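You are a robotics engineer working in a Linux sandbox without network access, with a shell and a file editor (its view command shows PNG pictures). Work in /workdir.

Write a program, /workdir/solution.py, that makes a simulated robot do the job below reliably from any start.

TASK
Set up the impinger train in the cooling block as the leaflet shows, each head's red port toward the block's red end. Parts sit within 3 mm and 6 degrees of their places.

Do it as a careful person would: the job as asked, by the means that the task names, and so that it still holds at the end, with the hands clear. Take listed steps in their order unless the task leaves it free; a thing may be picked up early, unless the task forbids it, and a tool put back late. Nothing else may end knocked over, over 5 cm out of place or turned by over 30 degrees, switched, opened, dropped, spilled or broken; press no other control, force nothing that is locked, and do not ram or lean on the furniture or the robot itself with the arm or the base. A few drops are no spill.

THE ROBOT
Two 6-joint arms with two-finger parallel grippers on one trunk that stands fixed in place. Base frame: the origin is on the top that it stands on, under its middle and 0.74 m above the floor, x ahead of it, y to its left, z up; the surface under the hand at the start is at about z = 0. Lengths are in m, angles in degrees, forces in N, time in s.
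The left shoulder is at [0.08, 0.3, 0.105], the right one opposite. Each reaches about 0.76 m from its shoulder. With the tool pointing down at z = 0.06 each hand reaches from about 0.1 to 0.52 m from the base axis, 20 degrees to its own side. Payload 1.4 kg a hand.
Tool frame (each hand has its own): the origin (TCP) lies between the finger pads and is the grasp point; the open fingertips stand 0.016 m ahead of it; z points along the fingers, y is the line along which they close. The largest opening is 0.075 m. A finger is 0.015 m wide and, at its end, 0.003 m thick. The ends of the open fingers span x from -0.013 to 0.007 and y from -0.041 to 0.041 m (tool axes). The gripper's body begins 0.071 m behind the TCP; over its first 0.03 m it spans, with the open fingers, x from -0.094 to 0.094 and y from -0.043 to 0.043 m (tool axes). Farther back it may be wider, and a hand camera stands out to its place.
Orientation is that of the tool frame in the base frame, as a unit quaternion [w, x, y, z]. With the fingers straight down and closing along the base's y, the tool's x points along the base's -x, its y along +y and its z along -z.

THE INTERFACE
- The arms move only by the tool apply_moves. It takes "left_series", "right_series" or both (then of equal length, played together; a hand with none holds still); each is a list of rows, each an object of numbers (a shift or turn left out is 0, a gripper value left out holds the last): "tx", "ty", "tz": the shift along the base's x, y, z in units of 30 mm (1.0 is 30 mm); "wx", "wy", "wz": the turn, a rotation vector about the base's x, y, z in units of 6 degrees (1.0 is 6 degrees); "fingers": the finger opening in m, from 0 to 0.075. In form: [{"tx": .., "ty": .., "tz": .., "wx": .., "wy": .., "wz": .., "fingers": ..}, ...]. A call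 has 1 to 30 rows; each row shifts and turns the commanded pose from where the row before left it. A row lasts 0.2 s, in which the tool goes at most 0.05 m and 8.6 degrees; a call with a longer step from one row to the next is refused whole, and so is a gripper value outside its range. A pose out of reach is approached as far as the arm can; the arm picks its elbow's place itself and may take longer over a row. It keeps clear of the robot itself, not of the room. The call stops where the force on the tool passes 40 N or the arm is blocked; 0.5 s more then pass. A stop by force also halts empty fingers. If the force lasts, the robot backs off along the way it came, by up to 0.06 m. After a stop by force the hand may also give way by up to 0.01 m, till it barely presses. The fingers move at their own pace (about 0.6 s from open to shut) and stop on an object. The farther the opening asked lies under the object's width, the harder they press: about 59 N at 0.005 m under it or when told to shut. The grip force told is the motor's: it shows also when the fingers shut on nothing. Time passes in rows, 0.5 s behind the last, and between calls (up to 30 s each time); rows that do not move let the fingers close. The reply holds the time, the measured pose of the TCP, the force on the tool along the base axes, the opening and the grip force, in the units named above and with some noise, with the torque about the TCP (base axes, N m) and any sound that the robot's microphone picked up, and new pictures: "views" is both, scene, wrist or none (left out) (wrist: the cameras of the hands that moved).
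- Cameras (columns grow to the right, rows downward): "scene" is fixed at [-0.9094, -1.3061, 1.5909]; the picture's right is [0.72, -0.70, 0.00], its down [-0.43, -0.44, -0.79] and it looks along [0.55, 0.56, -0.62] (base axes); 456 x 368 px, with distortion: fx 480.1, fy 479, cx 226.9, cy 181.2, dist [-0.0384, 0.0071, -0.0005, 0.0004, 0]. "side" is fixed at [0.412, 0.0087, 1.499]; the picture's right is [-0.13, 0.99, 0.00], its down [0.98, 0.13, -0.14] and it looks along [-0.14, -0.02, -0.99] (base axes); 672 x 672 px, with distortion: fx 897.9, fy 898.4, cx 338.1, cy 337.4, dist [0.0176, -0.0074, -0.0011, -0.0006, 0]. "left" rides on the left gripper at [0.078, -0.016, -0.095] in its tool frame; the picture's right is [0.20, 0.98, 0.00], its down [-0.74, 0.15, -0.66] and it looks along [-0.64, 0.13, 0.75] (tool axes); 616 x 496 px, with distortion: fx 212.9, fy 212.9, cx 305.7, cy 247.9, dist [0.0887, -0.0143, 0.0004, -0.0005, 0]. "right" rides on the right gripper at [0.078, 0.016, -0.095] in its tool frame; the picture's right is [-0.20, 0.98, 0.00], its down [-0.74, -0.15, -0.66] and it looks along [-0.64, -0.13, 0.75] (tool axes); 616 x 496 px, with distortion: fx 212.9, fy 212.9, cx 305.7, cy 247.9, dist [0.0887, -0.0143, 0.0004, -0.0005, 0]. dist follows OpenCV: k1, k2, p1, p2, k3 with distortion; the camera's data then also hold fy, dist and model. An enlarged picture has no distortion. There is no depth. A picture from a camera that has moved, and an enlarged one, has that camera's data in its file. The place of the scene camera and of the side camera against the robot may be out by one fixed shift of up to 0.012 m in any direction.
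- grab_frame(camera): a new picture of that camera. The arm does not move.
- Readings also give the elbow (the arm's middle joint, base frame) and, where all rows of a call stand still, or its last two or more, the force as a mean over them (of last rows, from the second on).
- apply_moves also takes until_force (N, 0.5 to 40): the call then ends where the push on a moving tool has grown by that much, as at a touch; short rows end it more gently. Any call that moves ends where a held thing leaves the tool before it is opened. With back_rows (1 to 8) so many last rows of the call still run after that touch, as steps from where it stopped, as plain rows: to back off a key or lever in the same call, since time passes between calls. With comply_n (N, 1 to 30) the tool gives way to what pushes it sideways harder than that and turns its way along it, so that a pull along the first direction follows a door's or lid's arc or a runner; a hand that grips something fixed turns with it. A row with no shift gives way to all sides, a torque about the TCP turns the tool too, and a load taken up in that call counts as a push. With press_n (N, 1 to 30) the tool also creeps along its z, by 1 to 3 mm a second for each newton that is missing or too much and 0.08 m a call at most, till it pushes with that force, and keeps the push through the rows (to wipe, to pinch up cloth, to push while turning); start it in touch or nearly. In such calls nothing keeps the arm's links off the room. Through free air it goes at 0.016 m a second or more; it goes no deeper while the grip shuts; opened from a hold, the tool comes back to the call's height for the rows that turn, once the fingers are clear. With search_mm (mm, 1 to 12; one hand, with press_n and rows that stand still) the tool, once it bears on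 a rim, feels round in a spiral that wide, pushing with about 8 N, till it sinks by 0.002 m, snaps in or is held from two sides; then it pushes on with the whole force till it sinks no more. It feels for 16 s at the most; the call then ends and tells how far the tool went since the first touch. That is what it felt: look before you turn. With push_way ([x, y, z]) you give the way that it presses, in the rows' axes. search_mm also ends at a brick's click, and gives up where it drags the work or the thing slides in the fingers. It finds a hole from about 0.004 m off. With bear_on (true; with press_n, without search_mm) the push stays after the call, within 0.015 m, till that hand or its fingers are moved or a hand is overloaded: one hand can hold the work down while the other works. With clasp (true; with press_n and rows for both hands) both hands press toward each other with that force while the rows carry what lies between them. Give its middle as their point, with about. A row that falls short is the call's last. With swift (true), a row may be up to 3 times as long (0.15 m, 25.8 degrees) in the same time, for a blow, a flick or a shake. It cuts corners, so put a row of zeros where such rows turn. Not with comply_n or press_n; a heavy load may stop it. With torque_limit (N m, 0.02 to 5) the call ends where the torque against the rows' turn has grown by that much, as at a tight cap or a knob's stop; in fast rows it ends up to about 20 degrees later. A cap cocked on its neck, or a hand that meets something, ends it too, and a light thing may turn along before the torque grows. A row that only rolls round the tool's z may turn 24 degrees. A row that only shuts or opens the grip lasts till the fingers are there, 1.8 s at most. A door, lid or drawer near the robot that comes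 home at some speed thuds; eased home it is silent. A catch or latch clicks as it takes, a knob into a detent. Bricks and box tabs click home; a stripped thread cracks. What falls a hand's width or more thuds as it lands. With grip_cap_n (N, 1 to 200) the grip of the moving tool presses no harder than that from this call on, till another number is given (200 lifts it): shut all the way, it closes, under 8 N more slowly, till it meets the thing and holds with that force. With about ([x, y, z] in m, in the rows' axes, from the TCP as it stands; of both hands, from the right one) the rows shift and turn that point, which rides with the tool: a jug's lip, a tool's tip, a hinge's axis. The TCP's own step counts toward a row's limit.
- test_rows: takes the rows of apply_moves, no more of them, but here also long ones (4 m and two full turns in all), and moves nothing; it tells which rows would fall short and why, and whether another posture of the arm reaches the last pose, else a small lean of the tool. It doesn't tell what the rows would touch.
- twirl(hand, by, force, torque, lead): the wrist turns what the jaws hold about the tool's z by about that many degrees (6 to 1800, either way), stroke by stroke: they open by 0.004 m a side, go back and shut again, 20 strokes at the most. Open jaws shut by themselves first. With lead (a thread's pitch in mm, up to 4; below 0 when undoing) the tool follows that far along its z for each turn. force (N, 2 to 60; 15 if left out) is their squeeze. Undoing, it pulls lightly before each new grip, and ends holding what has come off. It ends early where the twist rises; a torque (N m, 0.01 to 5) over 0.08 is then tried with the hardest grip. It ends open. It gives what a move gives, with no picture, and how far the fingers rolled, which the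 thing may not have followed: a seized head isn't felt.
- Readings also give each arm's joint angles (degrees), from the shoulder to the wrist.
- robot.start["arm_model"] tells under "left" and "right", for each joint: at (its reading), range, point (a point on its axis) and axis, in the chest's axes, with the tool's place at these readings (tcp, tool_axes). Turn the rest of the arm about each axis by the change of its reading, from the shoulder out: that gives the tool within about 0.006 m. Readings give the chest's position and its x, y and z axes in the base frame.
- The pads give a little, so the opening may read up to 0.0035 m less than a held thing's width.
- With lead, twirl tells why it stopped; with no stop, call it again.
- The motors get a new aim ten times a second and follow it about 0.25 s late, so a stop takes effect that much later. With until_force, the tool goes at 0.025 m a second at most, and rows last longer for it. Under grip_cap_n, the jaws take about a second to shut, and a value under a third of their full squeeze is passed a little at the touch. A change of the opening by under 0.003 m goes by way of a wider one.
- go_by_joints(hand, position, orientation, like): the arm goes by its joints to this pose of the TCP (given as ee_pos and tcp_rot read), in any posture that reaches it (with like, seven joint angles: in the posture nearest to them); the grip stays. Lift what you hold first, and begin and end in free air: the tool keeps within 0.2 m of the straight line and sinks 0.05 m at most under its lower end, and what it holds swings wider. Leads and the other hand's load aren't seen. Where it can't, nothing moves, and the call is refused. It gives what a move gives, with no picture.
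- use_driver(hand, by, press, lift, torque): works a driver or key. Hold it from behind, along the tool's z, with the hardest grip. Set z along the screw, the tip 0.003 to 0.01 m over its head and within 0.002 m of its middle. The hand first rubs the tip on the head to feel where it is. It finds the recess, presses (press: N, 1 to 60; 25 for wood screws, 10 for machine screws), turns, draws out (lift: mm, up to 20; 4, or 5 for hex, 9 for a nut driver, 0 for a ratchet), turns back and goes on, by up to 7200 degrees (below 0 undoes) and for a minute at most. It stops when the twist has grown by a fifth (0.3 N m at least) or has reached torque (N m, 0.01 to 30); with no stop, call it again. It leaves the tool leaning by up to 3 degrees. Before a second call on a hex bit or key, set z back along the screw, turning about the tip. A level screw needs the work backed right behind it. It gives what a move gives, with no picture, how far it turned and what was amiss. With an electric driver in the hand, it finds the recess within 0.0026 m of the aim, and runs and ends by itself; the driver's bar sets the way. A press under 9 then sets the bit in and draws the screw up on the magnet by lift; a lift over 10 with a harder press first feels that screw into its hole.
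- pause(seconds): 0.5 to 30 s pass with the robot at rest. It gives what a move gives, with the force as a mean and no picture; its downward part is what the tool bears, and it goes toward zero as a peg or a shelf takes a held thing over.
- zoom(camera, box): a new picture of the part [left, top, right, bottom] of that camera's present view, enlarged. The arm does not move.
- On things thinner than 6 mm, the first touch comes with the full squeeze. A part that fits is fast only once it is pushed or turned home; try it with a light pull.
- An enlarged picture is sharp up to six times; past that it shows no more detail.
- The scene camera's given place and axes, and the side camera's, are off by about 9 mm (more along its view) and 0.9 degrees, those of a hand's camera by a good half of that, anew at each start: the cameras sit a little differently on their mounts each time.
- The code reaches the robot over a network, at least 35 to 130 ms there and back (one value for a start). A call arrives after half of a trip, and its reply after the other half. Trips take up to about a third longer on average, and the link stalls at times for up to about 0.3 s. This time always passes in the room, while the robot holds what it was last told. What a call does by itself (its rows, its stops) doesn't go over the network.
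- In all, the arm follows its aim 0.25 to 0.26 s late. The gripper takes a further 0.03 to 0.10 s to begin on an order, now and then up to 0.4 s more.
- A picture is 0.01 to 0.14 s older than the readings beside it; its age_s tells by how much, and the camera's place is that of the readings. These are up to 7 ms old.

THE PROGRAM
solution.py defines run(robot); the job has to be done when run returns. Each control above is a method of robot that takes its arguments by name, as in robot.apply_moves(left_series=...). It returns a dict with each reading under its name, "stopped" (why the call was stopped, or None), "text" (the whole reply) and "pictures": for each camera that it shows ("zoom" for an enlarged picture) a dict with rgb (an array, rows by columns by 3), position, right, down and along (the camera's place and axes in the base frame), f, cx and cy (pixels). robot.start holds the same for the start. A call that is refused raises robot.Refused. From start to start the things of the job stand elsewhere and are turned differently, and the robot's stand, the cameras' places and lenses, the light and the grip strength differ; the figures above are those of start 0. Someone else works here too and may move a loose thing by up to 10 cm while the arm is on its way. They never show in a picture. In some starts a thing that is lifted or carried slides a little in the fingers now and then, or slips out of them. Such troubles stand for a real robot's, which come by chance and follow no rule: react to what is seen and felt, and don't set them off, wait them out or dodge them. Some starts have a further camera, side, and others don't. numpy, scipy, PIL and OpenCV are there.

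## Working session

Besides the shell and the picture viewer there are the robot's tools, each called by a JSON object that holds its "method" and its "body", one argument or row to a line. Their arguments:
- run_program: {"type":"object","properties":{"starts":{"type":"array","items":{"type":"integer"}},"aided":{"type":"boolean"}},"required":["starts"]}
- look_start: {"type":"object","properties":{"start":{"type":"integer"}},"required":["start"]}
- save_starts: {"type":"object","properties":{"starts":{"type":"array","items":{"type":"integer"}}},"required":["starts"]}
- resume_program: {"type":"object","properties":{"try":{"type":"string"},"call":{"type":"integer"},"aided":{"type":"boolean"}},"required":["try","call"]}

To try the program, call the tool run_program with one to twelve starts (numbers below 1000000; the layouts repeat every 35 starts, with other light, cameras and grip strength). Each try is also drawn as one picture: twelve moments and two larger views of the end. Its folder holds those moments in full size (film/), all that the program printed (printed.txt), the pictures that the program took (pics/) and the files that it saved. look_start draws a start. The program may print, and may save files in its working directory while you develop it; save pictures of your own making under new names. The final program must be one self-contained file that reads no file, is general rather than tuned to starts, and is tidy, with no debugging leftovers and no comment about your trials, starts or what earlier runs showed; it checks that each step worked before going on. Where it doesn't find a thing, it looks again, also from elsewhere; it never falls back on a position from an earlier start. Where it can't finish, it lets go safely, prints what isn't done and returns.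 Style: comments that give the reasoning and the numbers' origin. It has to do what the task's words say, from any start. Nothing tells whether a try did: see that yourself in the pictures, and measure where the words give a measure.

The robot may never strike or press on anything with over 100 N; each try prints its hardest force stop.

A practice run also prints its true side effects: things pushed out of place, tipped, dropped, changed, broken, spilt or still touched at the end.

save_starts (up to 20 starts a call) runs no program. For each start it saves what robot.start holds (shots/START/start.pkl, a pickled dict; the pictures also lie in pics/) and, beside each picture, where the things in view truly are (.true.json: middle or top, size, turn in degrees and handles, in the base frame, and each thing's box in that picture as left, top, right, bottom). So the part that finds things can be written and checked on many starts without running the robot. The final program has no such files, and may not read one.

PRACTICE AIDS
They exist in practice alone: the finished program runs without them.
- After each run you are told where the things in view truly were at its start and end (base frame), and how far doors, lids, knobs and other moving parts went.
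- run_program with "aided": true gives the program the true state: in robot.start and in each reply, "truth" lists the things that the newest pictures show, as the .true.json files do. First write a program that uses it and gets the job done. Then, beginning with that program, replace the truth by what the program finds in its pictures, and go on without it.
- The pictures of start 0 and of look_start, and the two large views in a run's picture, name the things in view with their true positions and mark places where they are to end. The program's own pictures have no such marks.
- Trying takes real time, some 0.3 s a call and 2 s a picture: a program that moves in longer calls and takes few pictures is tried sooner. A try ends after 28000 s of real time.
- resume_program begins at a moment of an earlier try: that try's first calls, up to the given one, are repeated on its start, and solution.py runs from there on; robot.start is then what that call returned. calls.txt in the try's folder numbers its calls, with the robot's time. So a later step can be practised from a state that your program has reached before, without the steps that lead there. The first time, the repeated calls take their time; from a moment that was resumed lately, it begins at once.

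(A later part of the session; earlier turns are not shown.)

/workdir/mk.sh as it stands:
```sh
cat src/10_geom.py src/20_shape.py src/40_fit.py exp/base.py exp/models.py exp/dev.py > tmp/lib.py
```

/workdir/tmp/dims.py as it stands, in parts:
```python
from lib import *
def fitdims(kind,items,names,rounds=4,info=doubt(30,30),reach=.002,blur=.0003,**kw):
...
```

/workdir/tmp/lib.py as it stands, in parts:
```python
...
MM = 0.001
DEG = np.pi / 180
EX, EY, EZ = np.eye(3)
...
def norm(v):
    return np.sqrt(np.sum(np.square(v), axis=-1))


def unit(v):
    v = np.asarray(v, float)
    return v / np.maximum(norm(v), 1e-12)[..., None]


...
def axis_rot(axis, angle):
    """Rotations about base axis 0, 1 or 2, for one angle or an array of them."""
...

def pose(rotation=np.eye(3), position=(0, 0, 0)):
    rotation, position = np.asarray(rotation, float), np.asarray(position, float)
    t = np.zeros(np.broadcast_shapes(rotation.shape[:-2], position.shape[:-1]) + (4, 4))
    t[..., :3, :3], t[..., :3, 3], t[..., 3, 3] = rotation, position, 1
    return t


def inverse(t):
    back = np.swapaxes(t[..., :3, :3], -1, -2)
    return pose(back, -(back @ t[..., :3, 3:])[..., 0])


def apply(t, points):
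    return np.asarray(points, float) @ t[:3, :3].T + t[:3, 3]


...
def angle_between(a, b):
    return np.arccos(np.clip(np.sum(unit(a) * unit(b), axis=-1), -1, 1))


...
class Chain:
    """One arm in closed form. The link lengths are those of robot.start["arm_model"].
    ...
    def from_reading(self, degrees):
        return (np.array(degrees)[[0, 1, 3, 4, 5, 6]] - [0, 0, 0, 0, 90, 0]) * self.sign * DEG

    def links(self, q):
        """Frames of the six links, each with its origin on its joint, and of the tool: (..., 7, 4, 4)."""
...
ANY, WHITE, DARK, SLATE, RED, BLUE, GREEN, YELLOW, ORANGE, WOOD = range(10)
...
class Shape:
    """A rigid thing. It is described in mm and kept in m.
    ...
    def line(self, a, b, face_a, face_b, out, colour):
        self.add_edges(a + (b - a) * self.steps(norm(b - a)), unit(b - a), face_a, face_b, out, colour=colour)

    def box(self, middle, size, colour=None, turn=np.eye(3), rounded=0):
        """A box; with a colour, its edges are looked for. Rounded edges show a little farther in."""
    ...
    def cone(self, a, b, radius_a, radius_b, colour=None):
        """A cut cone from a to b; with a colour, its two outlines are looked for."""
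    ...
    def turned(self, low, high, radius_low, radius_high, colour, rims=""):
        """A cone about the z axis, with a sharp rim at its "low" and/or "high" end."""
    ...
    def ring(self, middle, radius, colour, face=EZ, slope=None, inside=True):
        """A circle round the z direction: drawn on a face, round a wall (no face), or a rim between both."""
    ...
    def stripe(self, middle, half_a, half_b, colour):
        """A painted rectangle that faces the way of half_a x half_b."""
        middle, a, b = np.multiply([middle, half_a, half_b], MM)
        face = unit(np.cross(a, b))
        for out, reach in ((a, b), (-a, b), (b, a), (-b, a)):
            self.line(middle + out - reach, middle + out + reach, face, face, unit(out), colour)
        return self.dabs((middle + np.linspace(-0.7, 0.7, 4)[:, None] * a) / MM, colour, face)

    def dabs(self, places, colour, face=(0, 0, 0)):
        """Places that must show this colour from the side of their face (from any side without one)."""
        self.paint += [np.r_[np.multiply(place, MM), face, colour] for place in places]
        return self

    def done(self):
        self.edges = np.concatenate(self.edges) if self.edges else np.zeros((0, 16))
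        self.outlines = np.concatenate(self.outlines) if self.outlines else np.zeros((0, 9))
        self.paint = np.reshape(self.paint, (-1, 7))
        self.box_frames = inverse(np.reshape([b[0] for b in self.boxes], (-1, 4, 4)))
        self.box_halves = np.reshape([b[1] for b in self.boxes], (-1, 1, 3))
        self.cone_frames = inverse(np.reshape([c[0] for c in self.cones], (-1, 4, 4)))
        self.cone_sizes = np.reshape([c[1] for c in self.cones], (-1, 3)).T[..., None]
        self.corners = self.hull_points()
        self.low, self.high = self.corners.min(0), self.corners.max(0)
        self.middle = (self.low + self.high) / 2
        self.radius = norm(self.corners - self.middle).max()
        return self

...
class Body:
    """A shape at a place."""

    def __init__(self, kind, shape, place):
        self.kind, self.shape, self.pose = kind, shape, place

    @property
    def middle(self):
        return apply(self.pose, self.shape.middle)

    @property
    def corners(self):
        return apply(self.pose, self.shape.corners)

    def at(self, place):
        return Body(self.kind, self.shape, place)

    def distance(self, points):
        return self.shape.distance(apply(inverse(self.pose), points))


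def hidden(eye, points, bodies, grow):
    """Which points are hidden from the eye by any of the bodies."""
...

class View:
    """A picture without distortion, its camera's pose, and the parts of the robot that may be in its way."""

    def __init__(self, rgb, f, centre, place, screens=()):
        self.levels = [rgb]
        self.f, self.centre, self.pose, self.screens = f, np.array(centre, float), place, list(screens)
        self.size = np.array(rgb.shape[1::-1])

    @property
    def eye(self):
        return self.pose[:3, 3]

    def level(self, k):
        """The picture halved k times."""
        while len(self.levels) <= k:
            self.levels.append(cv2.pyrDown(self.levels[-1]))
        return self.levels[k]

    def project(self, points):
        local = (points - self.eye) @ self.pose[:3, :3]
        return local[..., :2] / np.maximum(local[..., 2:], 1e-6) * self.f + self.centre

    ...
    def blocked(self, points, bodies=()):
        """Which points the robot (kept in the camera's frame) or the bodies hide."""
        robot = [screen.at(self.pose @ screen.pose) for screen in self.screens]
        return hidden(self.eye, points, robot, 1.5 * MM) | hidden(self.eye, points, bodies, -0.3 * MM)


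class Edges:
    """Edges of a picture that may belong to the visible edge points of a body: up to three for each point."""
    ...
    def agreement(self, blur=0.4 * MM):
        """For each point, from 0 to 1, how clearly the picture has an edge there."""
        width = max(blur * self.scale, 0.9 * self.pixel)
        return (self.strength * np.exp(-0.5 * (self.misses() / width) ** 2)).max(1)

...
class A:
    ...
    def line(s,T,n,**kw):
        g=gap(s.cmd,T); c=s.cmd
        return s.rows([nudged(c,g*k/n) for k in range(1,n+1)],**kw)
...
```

View /workdir/tmp/a.png

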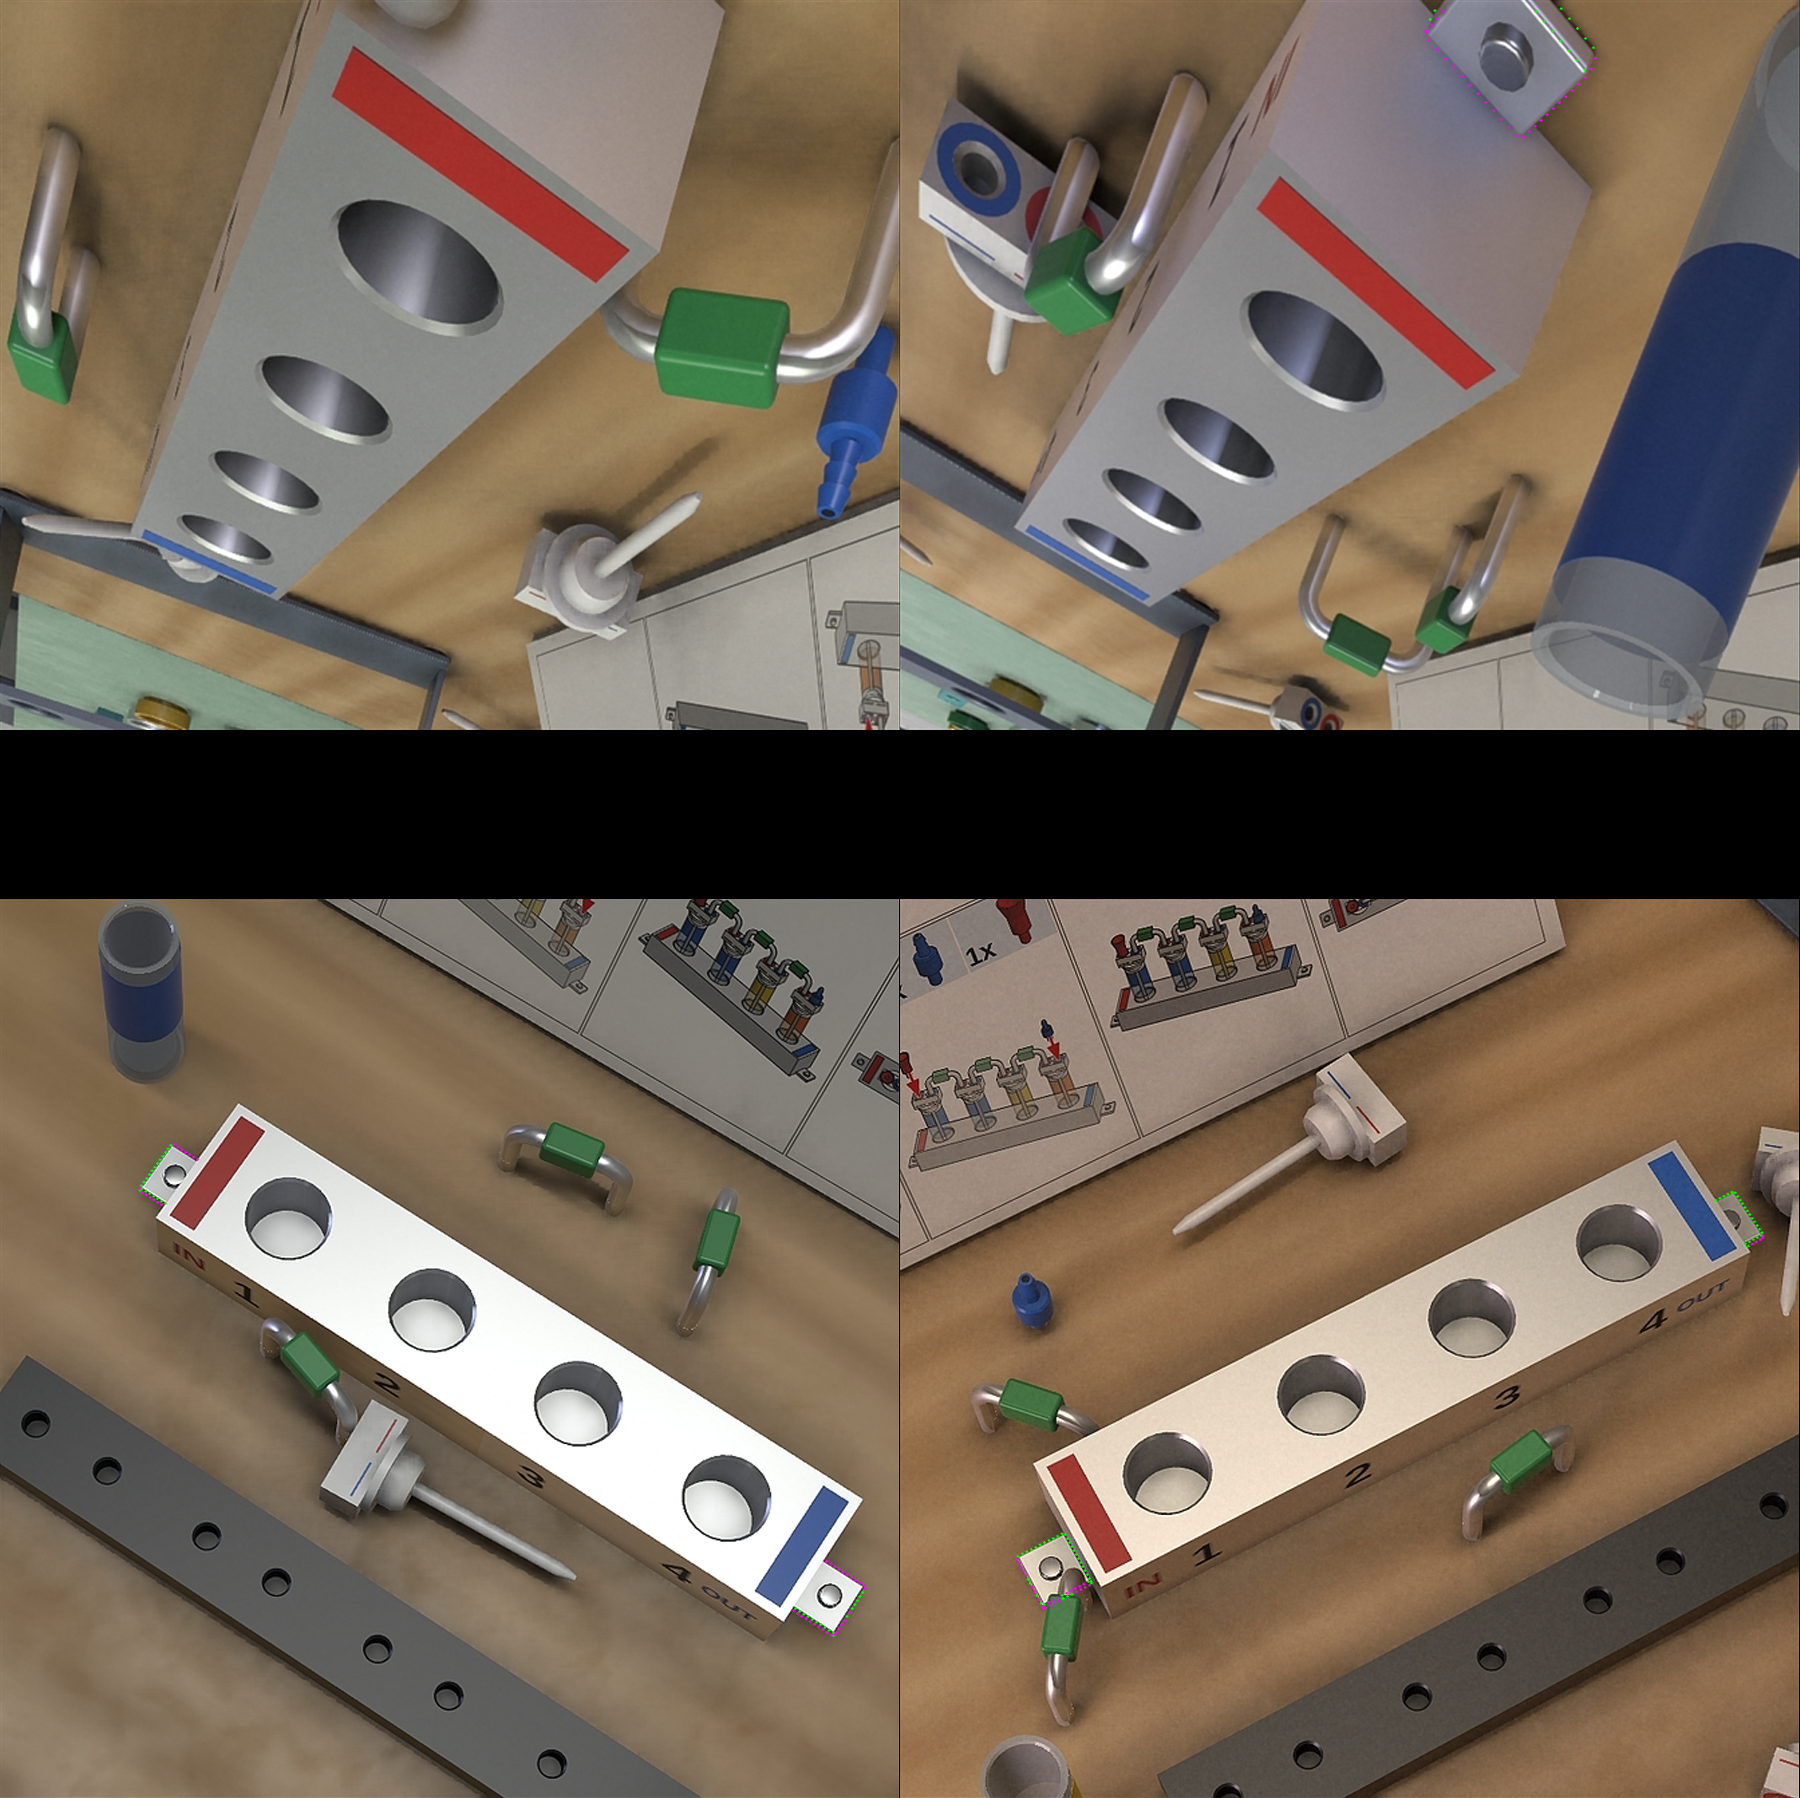

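```bash
cd /workdir
cat > src/30_things.py <<'E'


# ---------------------------------------------------------------------------
# The kit. Sizes (mm) are measured from enlarged pictures of its parts.
# ---------------------------------------------------------------------------

WELLS = (105, 35, -35, -105)  # along the block, from its red end
WELL_FLOOR, BOTTLE_TALL = 6, 105
HEAD_SEAT = 21  # from a head's top face to the underside of its flange
PORT, PORT_DEEP = 10.5, 12  # a port's distance from the head's axis, and its depth
LEG = 35 - PORT  # a bridge reaches from one head's port to the next one's


def block_shape():
    """Origin under its middle, x toward the red end."""
    shape = Shape(3).box([0, 0, 20], [300, 60, 40], ANY).box([0, 0, 3], [344, 24, 6])
    for x in WELLS:
        shape.ring([x, 0, 40], 17.7, ANY)
    shape.dabs([[140, 0, 40]], RED).dabs([[-140, 0, 40]], BLUE)
    return shape.stripe([140, 0, 40], [0, 26, 0], [-6, 0, 0], RED).stripe([-140, 0, 40], [0, 26, 0], [-6, 0, 0], BLUE)


def stand_shape():
    shape = Shape(4).box([0, 0, 3], [240, 72, 6], SLATE).box([0, 0, 94], [240, 46, 4], SLATE)
    for x in (-118, 118):
        shape.box([x, 0, 49], [4, 46, 86], SLATE)
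    for x in (-87, -29, 29, 87):
        shape.ring([x, 0, 96], 13, SLATE, inside=False)
    return shape.dabs([[x, y, 96] for y in (0, -16, 16) for x in (58, -58, 0, 110, -110)], SLATE)


def rack_shape():
    """The dark bar with holes for the small fittings."""
    shape = Shape(4).box([0, 0, 10], [330, 44, 20], DARK)
    return shape.dabs([[x, y, 20] for y in (-12, 12) for x in (75, -75, 0, 155, -155)], DARK)


def leaflet_shape():
    """An A3 board that leans back by 28 degrees on its prop. Origin in the middle of its foot."""
    lean = axis_rot(1, 28 * DEG)
    shape = Shape(6).box(lean @ [2, 0, 148.5] + [0, 0, 3], [4, 420, 297], WHITE, lean)
    shape.box([125, 0, 45], [136, 340, 90])
    return shape.dabs([lean @ [0, y, z] for z in (30, 150, 280) for y in (100, -100, 195, -195)], WHITE)


def bottle_shape(colour):
    """Origin in the middle of its bottom."""
    shape = Shape(2).turned(0, 42, 16, 16, ANY, "low").turned(42, 93, 16.15, 16.15, colour)
    shape.turned(93, BOTTLE_TALL, 16, 16, ANY, "high").ring(EZ * BOTTLE_TALL, 13.8, ANY)
    shape.ring(EZ * 42, 16.15, colour, None, inside=False).ring(EZ * 93, 16.15, colour, None)
    return shape.dabs([EZ * z for z in (68, 56, 80, 48, 87)], colour, skin=16.2)


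def head_shape():
    """Origin in the middle of its top face, x toward the red port."""
    shape = Shape().box([0, 0, -8.5], [42, 21, 17], WHITE).turned(-HEAD_SEAT, -17, 18, 18, WHITE, "low high")
    shape.turned(-28.3, -HEAD_SEAT, 12.6, 12.6, WHITE).turned(-32, -28.3, 10.5, 12.6, WHITE, "low")
    shape.turned(-98.5, -32, 2.9, 2.9, WHITE).turned(-107, -98.5, 1.1, 2.9, WHITE, "low")
    shape.dabs([EZ * z for z in (-70, -24, -95, -45, -82, -57)], WHITE)
    for x, colour in ((PORT, RED), (-PORT, BLUE)):
        shape.ring([x, 0, 0], 9.5, colour).ring([x, 0, 0], 5.85, colour, inside=False)
        shape.dabs([[x + 7.7 * np.cos(a), 7.7 * np.sin(a), 0] for a in np.arange(6) * np.pi / 3], colour, EZ)
        for side in (1, -1):
            shape.stripe([x, side * 10.5, -12.6], [-side * 8, 0, 0], [0, 0, 0.5], colour)
    return shape


def bridge_shape():
    """Origin between the ends of its legs."""
    shape = Shape(1).box([0, 0, 40], [24, 13, 13], GREEN, rounded=1)
    bend = np.linspace(0, np.pi / 2, 5)
    for side in (1, -1):
        run = [[side * LEG, 0, 1.5]] + [[side * (LEG - 11 + 11 * np.cos(a)), 0, 29 + 11 * np.sin(a)] for a in bend]
        shape.cone([side * LEG, 0, 0], run[0], 3, 4, ANY).ring([side * LEG, 0, 0], 3, ANY, -EZ, 0.67)
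        for a, b in zip(run, run[1:]):
            shape.cone(a, b, 4, 4, ANY)
    return shape.dabs([[x, 0, 40] for x in (0, -8, 8)], GREEN)


def spigot(colour):
    return Shape(1).turned(0, 1.6, 2.8, 4, colour, "low").turned(1.6, PORT_DEEP, 4, 4, colour)


def nozzle_shape():
    shape = spigot(RED).turned(PORT_DEEP, 29, 7.5, 7.5, RED, "low").turned(29, 42.5, 7.5, 11, RED, "high")
    return shape.dabs([EZ * z for z in (24, 33, 15, 7)], RED)


def nipple_shape():
    shape = spigot(BLUE).turned(PORT_DEEP, 25, 8, 8, BLUE, "low high")
    shape.turned(25, 37, 3.9, 3.9, BLUE).turned(37, 42, 3.9, 2.85, BLUE, "high")
    return shape.dabs([EZ * z for z in (19, 27, 13, 7, 35)], BLUE)


def turns(step, upto=360):
    return axis_rot(2, np.arange(0, upto, step) * DEG)


def attitudes(step, tilts=(0,), rolls=(0,), upto=360):
    """Rotations: rolled about the own axis, tipped over by a tilt, and turned on the bench in steps (degrees)."""
    return np.concatenate([turns(step, upto) @ axis_rot(0, tilt * DEG) @ axis_rot(2, roll * DEG)
                           for tilt in tilts for roll in rolls])


def grips(centre, closing, width, leans, depths, cost=0.0):
    """Grips that close along one line of a part: (tool pose in the part's frame, width, cost) each.

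    The tool leans round that line; at lean 0 it points down the part. A depth
    is how far (mm) ahead of the TCP, toward the fingertips, the line lies.
    """
    closing = unit(closing)
    ahead = -EZ if abs(closing[2]) < 0.5 else EY
    upright = np.c_[np.cross(closing, ahead), closing, ahead]
    return [(pose(upright @ axis_rot(1, -lean * DEG), np.multiply(centre, MM)) @ pose(position=-EZ * depth * MM),
             width * MM, cost + (depth / 10) ** 2) for lean in leans for depth in depths]


class Kind:
    """One sort of thing: its shape, the turns that leave it the same, how it may rest and how it may be held."""

    def __init__(self, name, shape, alike, rests, holds=(), steady=(), fine=6):
        self.name, self.shape, self.alike = name, shape.done(), pose(alike)
        self.rests, self.steady = self.on_bench(rests), self.on_bench(steady)
        self.grips, self.widths, self.grip_costs = (np.array([hold[k] for hold in holds]) for k in range(3))
        self.fine = fine * MM  # the step in which pictures are searched for it
        self.colour = int(self.shape.paint[0, 7])

    def on_bench(self, groups):
        rotations = np.concatenate([np.zeros((0, 3, 3)), *groups])
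        return pose(rotations, -(rotations @ self.shape.corners.T)[:, 2].min(1)[:, None] * EZ)


ROUND, TWOFOLD, ONE_WAY = turns(15), turns(180), turns(360)
LEANS, ALL_ROUND = range(-90, 91, 15), range(-180, 180, 15)

BLOCK = Kind("cooling block", block_shape(), ONE_WAY, [turns(3)], fine=5)
STAND = Kind("head stand", stand_shape(), TWOFOLD, [turns(3, 180)])
RACK = Kind("fittings rack", rack_shape(), TWOFOLD, [turns(2.5, 180)])
LEAFLET = Kind("leaflet", leaflet_shape(), ONE_WAY, [axis_rot(2, np.arange(-45, 46, 3) * DEG)], fine=10)
BLUE_BOTTLE, YELLOW_BOTTLE, ORANGE_BOTTLE = BOTTLES = [
    Kind(name + " bottle", bottle_shape(colour), ROUND, [attitudes(360), attitudes(8, [90])],
         grips([0, 0, 90], EY, 32, LEANS, [2, 7]), [attitudes(360)], fine=2)
    for name, colour in (("blue", BLUE), ("yellow", YELLOW), ("orange", ORANGE))]
# A head lies on its flange, alone or with its tip or its top edge down, or it leans on something.
HEAD = Kind("head", head_shape(), ONE_WAY,
            [attitudes(8, [77, 90, 104, 117, 132], [-30, 0, 30, 90]), attitudes(15, [180], upto=180)],
            [hold for side in (1, -1) for hold in grips([0, 0, -8.5], EX * side, 42, ALL_ROUND, [4, 9])
             + grips([0, 0, -6], EY * side, 21, LEANS, [9], 0.3)]
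            + [hold for turn in ROUND for z in (-48, -68, -88)
               for hold in grips([0, 0, z], turn[0], 6, range(45, 136, 22), [8], -z / 30)],
            [attitudes(30, [90])], fine=2.5)
BRIDGE = Kind("bridge", bridge_shape(), TWOFOLD, [attitudes(8, [0, 180], upto=180), attitudes(8, [20, 86])],
              grips([0, 0, 40], EY, 13, LEANS, [4, 9]) + grips([0, 0, 24], EX, 2 * LEG + 8, LEANS, [12, 14.5], 1)
              + [hold for side in (1, -1) for hold in grips([0, 0, 40], EZ * side, 13, range(-30, 31, 15), [11.5], 1)],
              [attitudes(30, upto=180), attitudes(30, [86])], fine=1.8)
NOZZLE = Kind("nozzle", nozzle_shape(), ROUND, [attitudes(360, [0, 180]), attitudes(10, [83])],
              grips([0, 0, 19], EY, 15, ALL_ROUND, [8, 11, 13]) + grips([0, 0, 42], EY, 22, ALL_ROUND, [6, 10], 0.8),
              [attitudes(360), attitudes(30, [83])], fine=1.5)
NIPPLE = Kind("nipple", nipple_shape(), ROUND, [attitudes(360), attitudes(10, [90])],
              grips([0, 0, 18.5], EY, 16, LEANS, [6, 10, 13]), [attitudes(360), attitudes(30, [90])], fine=1.5)
E
cat > src/35_body.py <<'E'


# ---------------------------------------------------------------------------
# The robot's own bulk, as balls (x, y, z, radius). Sizes (mm) are measured from pictures of it.
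# ---------------------------------------------------------------------------

WIDE_OPEN = 75 * MM


def beads(a, b, radius, count):
    return np.c_[np.linspace(a, b, count), np.full(count, radius)] * MM


def finger_back(z):
    """A finger is a wedge: its front is straight at x = 6.5 mm, and this is its back."""
    return np.interp(z, [-52, -46, -36, -20, 0, 16], [-94, -70, -53, -37, -19, -5.5])


def finger_balls():
    """The finger on the tool's +y side when shut, with its carrier."""
    rows = []
    for z in (14.5, 12, 9, 5.5, 1.5, -3, -8.5, -15, -24, -36, -52, -72):
        half = np.interp(z, [-55, -45, -13, 0, 16], [25, 21.7, 8, 5.5, 2.8]) / 2
        rows.append(beads([6.5 - half, half, z], [finger_back(z) + half, half, z], half * 1.08, 5))
    return np.concatenate(rows)


def finger_outline():
    """What a hand's camera sees of its open fingers."""
    shape = Shape(1).box([0, 0, 0], [0.01] * 3)
    corners = np.array([[-50.7, 2.15, -36], [-18.7, 0, 0], [-5.05, 0, 16], [6, 0, 16],
                        [6, 2.8, 16], [6.3, 5.45, 0], [6.6, 7.95, -13], [6.6, 21.7, -45]]) * MM + EY * WIDE_OPEN / 2
    for side in (1, -1):
        run = corners * [1, side, 1]
        for a, b, out in zip(run, run[1:], [-EY * side] * 3 + [EZ] + [EY * side] * 3):
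            shape.line(a, b, EX, EX, out, DARK)
    return shape.dabs([[0, 0, 0]], DARK)


FINGER = finger_balls()
FINGERS = Kind("fingers", finger_outline(), ONE_WAY, [])
PALM = np.concatenate([beads([-83, y, -75], [-4, y, -75], 15, 5) for y in (-34, -11, 11, 34)]
                      + [beads([-82, 0, -97], [-82, 0, -97], 17, 1), beads([-44, 0, -105], [-44, 0, -166], 33, 3),
                         beads([-5, 0, -120], [62, 0, -117], 14, 4)])
CAMERA_CASE = beads([89, -18, -107], [89, 18, -107], 19, 2)  # of the left hand, of the right hand
LINKS = [beads([0, 0, -80], [12, 0, 0], 50, 3),
         np.r_[beads([0, 0, 45], [0, 0, 215], 42, 5), beads([0, 0, 264], [0, 0, 264], 55, 1)],
         np.r_[beads([40, 0, 45], [40, 0, 45], 55, 1), beads([90, 0, 60], [245, 0, 60], 42, 5)],
         beads([35, 0, -30], [40, 0, -74], 42, 2)]
MAST = Kind("mast", Shape().turned(0, 50, 48, 48, None).turned(50, 100, 40, 34, None)
            .cone([0, 0, 70], [-330, 0, 620], 22, 22).cone([-330, 0, 620], [-330, 0, 900], 25, 25)
            .cone([-330, 0, 900], [-170, 0, 930], 30, 45).dabs([[0, 0, 0]], DARK), ONE_WAY, [])
FOOT_PLATE = Kind("foot plate", Shape().box([0, 0, 2.5], [76, 200, 5]).dabs([[0, 0, 0]], DARK), ONE_WAY, [])


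def jaw_balls(opening):
    """Both fingers at one opening or at many."""
    one = FINGER + np.asarray(opening)[..., None, None] * [0, 0.5, 0, 0]
    return np.concatenate([one, one * [1, -1, 1, 1]], -2)


def placed(frames, balls):
    """Balls carried into one frame or many."""
    centres = balls[..., :3] @ np.swapaxes(frames[..., :3, :3], -1, -2) + frames[..., None, :3, 3]
    return np.concatenate([centres, np.broadcast_to(balls[..., 3:], centres.shape[:-1] + (1,))], -1)
E
python3 - <<'E'
import re
p='/workdir/src/20_shape.py'; s=open(p).read()
s=s.replace('''    def dabs(self, places, colour, face=(0, 0, 0)):
        """Places that must show this colour from the side of their face (from any side without one)."""
        self.paint += [np.r_[np.multiply(place, MM), face, colour] for place in places]
        return self
''','''    def dabs(self, places, colour, face=(0, 0, 0), skin=0):
        """Places that must show this colour from the side of their face, or from any side without one.

        With a skin, the colour is on a wall of that radius round the z axis.
        """
        self.paint += [np.r_[np.multiply(place, MM), face, skin * MM, colour] for place in places]
        return self

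    def painted(self, eye):
        """The dabs for an eye (or many eyes) in the shape's frame: place, colour, facing."""
        sight = unit(eye[..., None, :] - self.paint[:, :3])
        facing = np.sum(sight * self.paint[:, 3:6], -1) >= 0.25 * norm(self.paint[:, 3:6])
        return self.paint[:, :3] + unit(sight * [1, 1, 0]) * self.paint[:, 6:7], self.paint[:, 7].astype(int), facing
''').replace("(-1, 7))","(-1, 8))")
s=s.replace('''    """A shape at a place."""

    def __init__(self, kind, shape, place):
        self.kind, self.shape, self.pose = kind, shape, place
''','''    """A thing of some kind at a place."""

    def __init__(self, kind, place):
        self.kind, self.shape, self.pose = kind, kind.shape, place
''').replace("Body(self.kind, self.shape, place)","Body(self.kind, place)")
open(p,'w').write(s)
p='/workdir/src/40_fit.py'; s=open(p).read()
s=s.replace('''    def __init__(self, rgb, f, centre, place, screens=()):
        self.levels = [rgb]
        self.f, self.centre, self.pose, self.screens = f, np.array(centre, float), place, list(screens)
''','''    def __init__(self, rgb, f, centre, place, robot=np.zeros((0, 4))):
        self.levels = [rgb]
        self.f, self.centre, self.pose = f, np.array(centre, float), place
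        self.screens = placed(inverse(place), robot)
''').replace('''        robot = [screen.at(self.pose @ screen.pose) for screen in self.screens]
        return hidden(self.eye, points, robot, 1.5 * MM) | hidden(self.eye, points, bodies, -0.3 * MM)
''','''        return screened(apply(inverse(self.pose), points), self.screens) | hidden(self.eye, points, bodies, -0.3 * MM)
''').replace('''class View:
''','''def screened(points, balls):
    """Which points lie behind any of the balls; both are given in a camera's frame."""
    if not len(points):
        return np.zeros(0, bool)
    balls = balls[balls[:, 2] > 1.2 * balls[:, 3]]
    rays, far = unit(points), norm(balls[:, :3])
    seen_within = np.arcsin(np.minimum((balls[:, 3] + 0.8 * MM) / far, 1))
    middle = rays.mean(0)
    near = angle_between(balls[:, :3], middle) < angle_between(rays, middle).max() + seen_within
    behind = norm(points)[:, None] > (far - balls[:, 3])[near]
    return (behind & (rays @ unit(balls[near, :3]).T > np.cos(seen_within[near]))).any(1)


class View:
''')
open(p,'w').write(s)
E
cp tmp/lib.py tmp/oldlib.py; sed -i 's/from lib import/from oldlib import/' tmp/dims.py
echo 'cat src/*.py exp/dev.py > tmp/lib.py' > mk.sh
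cat > exp/dev.py <<'E'

import pickle,time,json,glob,sys,os
np.set_printoptions(precision=2,suppress=True,linewidth=170)
U6=np.r_[[MM]*3,[DEG]*3]
def mont(ims,cols):
    h=max(i.shape[0] for i in ims);w=max(i.shape[1] for i in ims)
    o=np.zeros(((len(ims)+cols-1)//cols*h,cols*w,3),np.uint8)
    for k,i in enumerate(ims): o[k//cols*h:k//cols*h+i.shape[0],k%cols*w:k%cols*w+i.shape[1]]=i
    return o
def mkview(p): 
    T=pose(np.array([p['right'],p['down'],p['along']]).T,p['position']); u,_,vt=np.linalg.svd(T[:3,:3]); T[:3,:3]=u@vt
    return View(p['rgb'],p['f'],[p['cx'],p['cy']],T)
def overlay(view,bodies,size=None,crop=None,others=(),text=None,balls=False):
    lo,hi=np.zeros(2),view.size*1.
    if crop is not None:
        uv=view.project(np.concatenate([b.corners for b in crop])); uv=np.clip(uv,0,view.size); c=(uv.min(0)+uv.max(0))/2; h=(uv.max(0)-uv.min(0)).max()*.58+4; lo,hi=c-h,c+h
    k=1 if size is None else size/(hi-lo).max()
    im=cv2.warpAffine(view.level(0),np.array([[k,0,-lo[0]*k],[0,k,-lo[1]*k]]),tuple(int(x+.5) for x in (hi-lo)*k),flags=cv2.INTER_CUBIC)[:,:,::-1].copy()
    for b in bodies:
        e=Edges(b,view,list(bodies)+list(others),.001)
        if e.count:
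            for p,a in zip((e.pixels-lo)*k,e.agreement()): cv2.circle(im,tuple(int(x*16) for x in p),12,(0,255,0) if a>.4 else (255,0,255),-1,cv2.LINE_AA,4)
    if balls:
        g=np.stack(np.meshgrid(np.arange(0,im.shape[1],2),np.arange(0,im.shape[0],2)),-1)
        m=view.blocked(view.eye+3*view.rays(g.reshape(-1,2)/k+lo)).reshape(g.shape[:2]).astype('u1')
        cv2.drawContours(im,[c*2 for c in cv2.findContours(m,cv2.RETR_LIST,cv2.CHAIN_APPROX_NONE)[0]],-1,(0,255,255))
    if text: cv2.putText(im,text,(3,14),0,.45,(0,0,0),3); cv2.putText(im,text,(3,14),0,.45,(0,255,255),1)
    return im
def undist(p):
    K=np.array([[p['f'],0,p['cx']],[0,p['fy'],p['cy']],[0,0,1]]); K2=K.copy(); K2[1,1]=p['f']
    return mkview({**p,'rgb':cv2.undistort(p['rgb'],K,np.array(p['dist']),None,K2)})
E
sh mk.sh; cd tmp; cat > t16.py <<'E'
from lib import *
ims=[]
for s,c in ((36,'side'),(25,'side'),(4,'scene'),(17,'scene'),(26,'side'),(2,'side')):
    st=pickle.load(open(f'../shots/{s}/start.pkl','rb')); v=undist(st['pictures'][c]); B=[]
    for k,side in enumerate(('left','right')):
        ch=Chain(side,st); L=ch.links(ch.from_reading(st[side+'_joint angles']))
        B+=[placed(L[i],LINKS[i]) for i in range(4)]+[placed(L[6],np.r_[PALM,CAMERA_CASE[k:k+1],jaw_balls(.075)])]
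    v.screens=placed(inverse(v.pose),np.concatenate(B)); im=overlay(v,[],650,balls=True); k=650/v.size.max()
    for p in v.project(np.r_[MAST.shape.corners,FOOT_PLATE.shape.corners+[.06,.3,0],FOOT_PLATE.shape.corners+[.06,-.3,0]])*k: cv2.circle(im,tuple(int(x) for x in np.clip(p,-9,2000)),2,(0,0,255),-1)
    ims.append(im)
cv2.imwrite('a.png',mont(ims,3))
E
python3 t16.py
```

```text
(no output)
```

View /workdir/tmp/a.png

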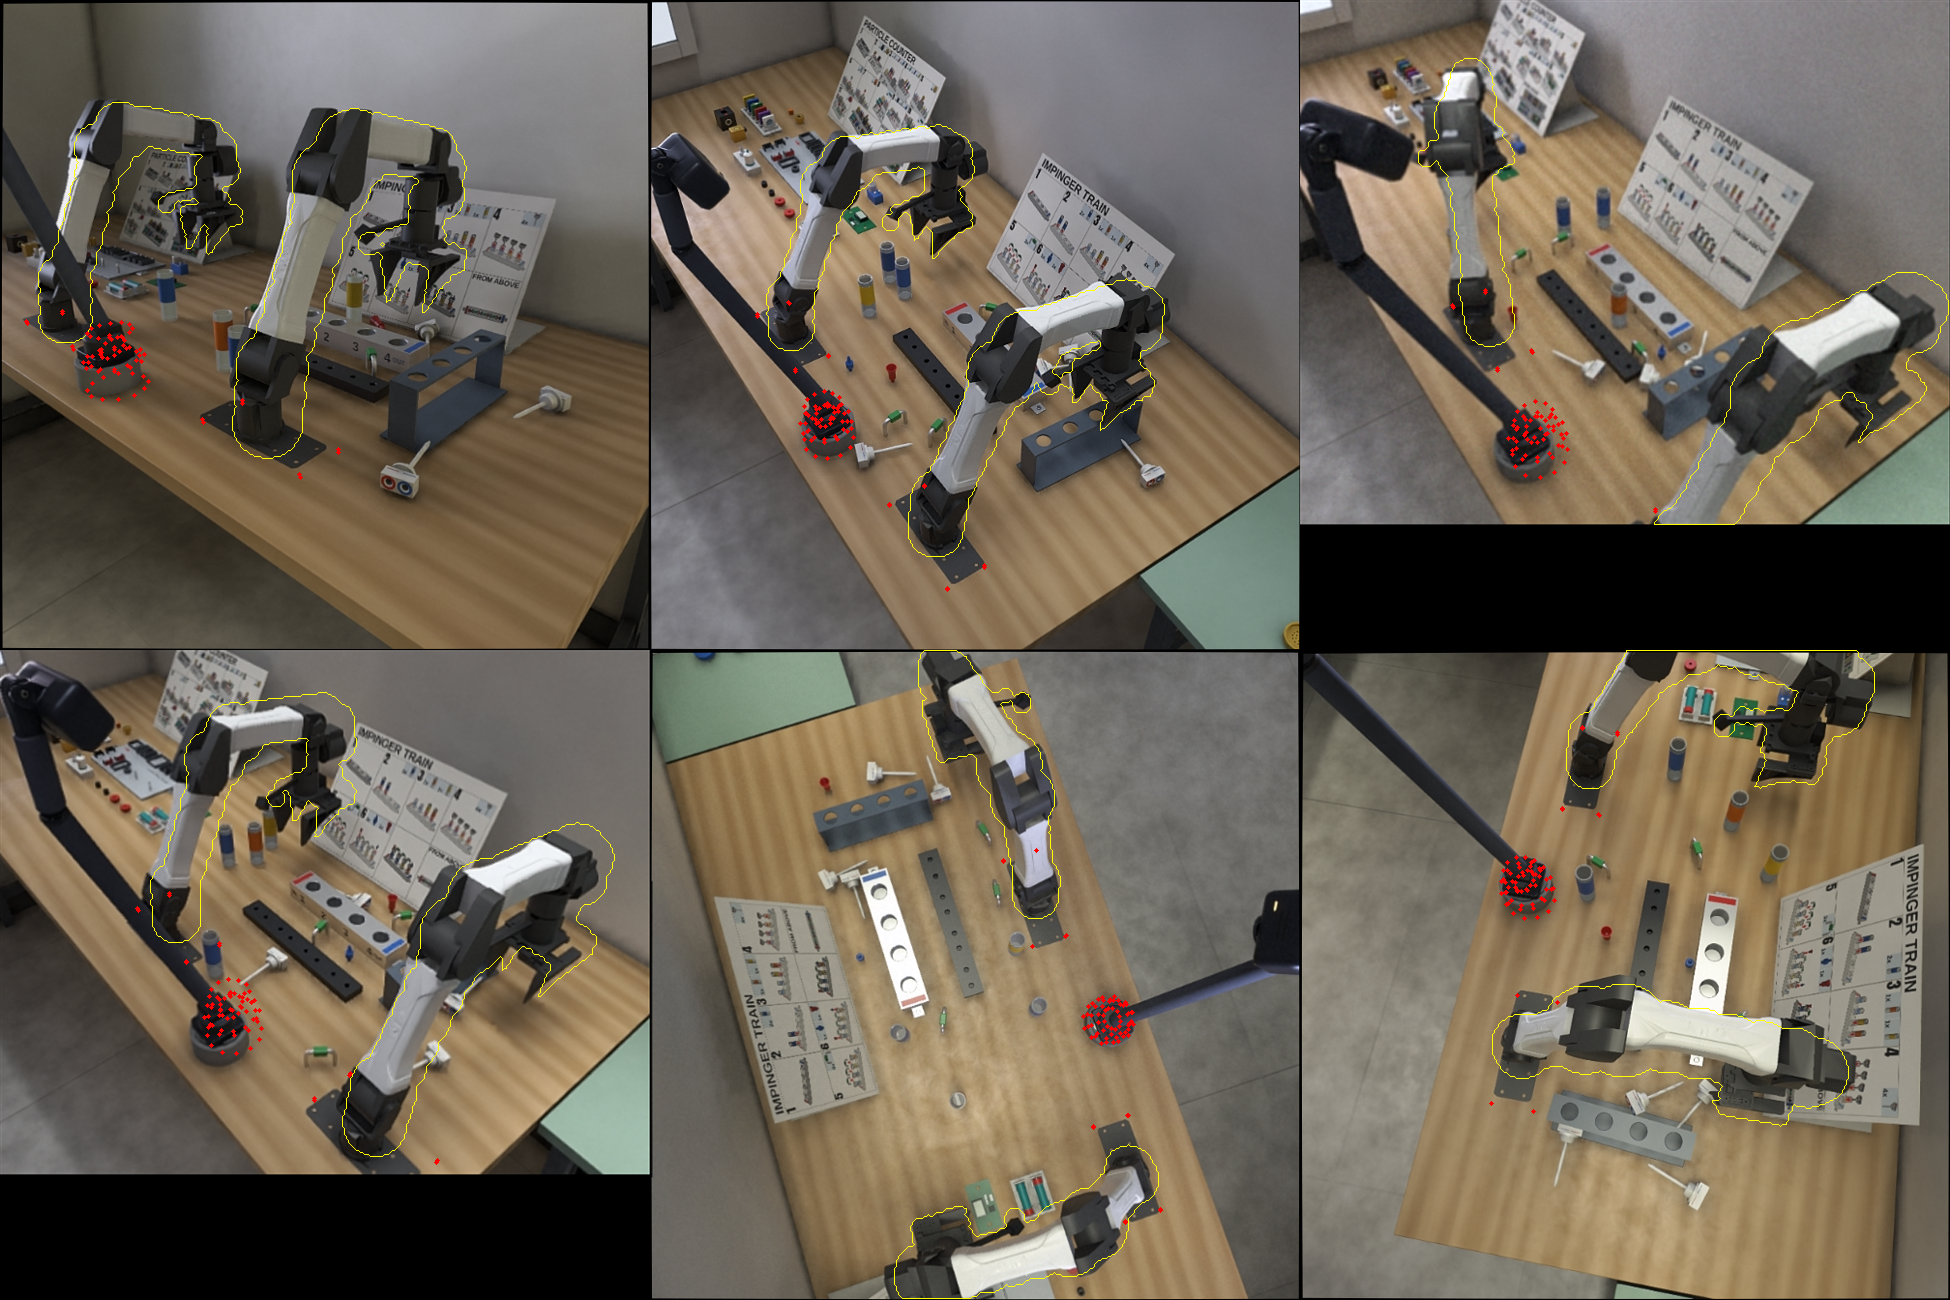

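```bash
cd /workdir/tmp; cat > t17.py <<'E'
from lib import *
G={'left':[],'right':[]}
def rpose(r,side):
    w,x,y,z=r[side+'_tcp_rot']; return pose(Rotation.from_quat([x,y,z,w]).as_matrix(),r[side+'_ee_pos'])
for s in range(40):
    st=pickle.load(open(f'../shots/{s}/start.pkl','rb'))
    for c in G: G[c].append(inverse(rpose(st,c))@mkview(st['pictures'][c]).pose)
np.set_printoptions(precision=5)
for c in G: print(np.mean(G[c],0)[:3],np.std(G[c],0)[:3,3])
G={'left':[],'right':[]}
for l in pickle.load(open(f'../runs/006_start6/log.pkl','rb')):
    if l['cam'] in G: G[l['cam']].append(inverse(rpose(l['read'][l['cam']],l['cam']))@mkview(l['pic']).pose)
for c in G: print(np.mean(G[c],0)[:3],np.std(G[c],0)[:3,3])
print(st['arm_model']['left']['range'],{k:v for k,v in l['pic'].items() if k!='rgb'})
ch=Chain('left',st); print(ch.low/DEG,ch.high/DEG,ch.foot)
for l in pickle.load(open(f'../runs/007_start15/log.pkl','rb')):
    if l['tag']=='full': print({k:v for k,v in l['pic'].items() if k in('f','cx','cy')}); break
print(l['read']['left']['text'])
E
python3 t17.py; grep -i -m3 -A3 zoom ../runs/006_start6/calls.txt | cut -c1-400
```

```text
[[ 0.20276 -0.73847 -0.64308  0.07788]
 [ 0.97923  0.15252  0.1336  -0.01608]
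 [-0.00058 -0.65681  0.75406 -0.09491]] [0.00048 0.00038 0.00015]
[[-0.20299 -0.73852 -0.64295  0.07786]
 [ 0.97918 -0.15306 -0.13335  0.01615]
 [ 0.00007 -0.65663  0.75421 -0.09485]] [0.00023 0.00022 0.00019]
[[ 0.20269 -0.73827 -0.64334  0.07784]
 [ 0.97924  0.15321  0.1327  -0.01651]
 [ 0.00059 -0.65688  0.75399 -0.09504]] [0.00057 0.00046 0.00028]
[[-0.20292 -0.73831 -0.64321  0.0779 ]
 [ 0.97919 -0.15256 -0.13379  0.01612]
 [ 0.00065 -0.65697  0.75391 -0.09496]] [0.00033 0.00029 0.00022]
[[-148.0, 173.0], [-88.0, 118.0], [0.0, 0.0], [2.0, 175.0], [-88.0, 88.0], [2.0, 178.0], [-118.0, 118.0]] {'position': array([ 0.2683, -0.3717,  0.2803]), 'right': array([-0.9025, -0.0171, -0.4305]), 'down': array([-0.3817,  0.4949,  0.7806]), 'along': array([ 0.1997,  0.8688, -0.4532]), 'f': 559.8, 'cx': 297.1, 'cy': 302.6, 'age_s': 0.047}
[-173.  -88.    2.  -88.  -88. -118.] [148. 118. 175.  88.  88. 118.] [0.06  0.3   0.105]
{'f': 232.7, 'cx': 307.5, 'cy': 250.3}
t: 11.7
left_ee_pos: [0.4282, 0.0098, 0.215]
left_tcp_rot: [0.355, 0.677, 0.642, -0.057]
left_contact_force: [-1.8, 1.5, -1.2]
left_wrist_torque: [0.02, 0.1, 0.01]
left_width: 0.075
left_gripper_force: 0.1
left_joint angles: [38.2, 14.2, 0.0, 76.6, 48.4, 78.3, -50.4]
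left_elbow: [0.1262, 0.2478, 0.361]
right_ee_pos: [0.2716, -0.4469, 0.2497]
right_tcp_rot: [0.206, 0.293, 0.932, -0.065]
right_contact_force: [0.1, 0.2, 0.4]
right_wrist_torque: [0.0, 0.0, -0.03]
right_width: 0.075
right_gripper_force: 0.1
right_joint angles: [-34.8, -9.8, 0.0, 84.8, 80.1, 90.0, 0.1]
right_elbow: [0.0399, -0.2861, 0.3651]
left joints allow a turn about the tool's z of: [60.0, -170.0]
chest position: [-0.0001, 0.0002, 0.105]
chest axes: [[1.0, 0.0, 0.0], [0.0, 1.0, 0.0], [0.0, 0.0, 1.0]]
5 6.4 s zoom
6 7.8 s apply_moves
7 7.8 s zoom
8 9.2 s apply_moves
9 9.2 s zoom
10 10.8 s apply_moves
11 10.9 s zoom
12 15.2 s apply_moves
```

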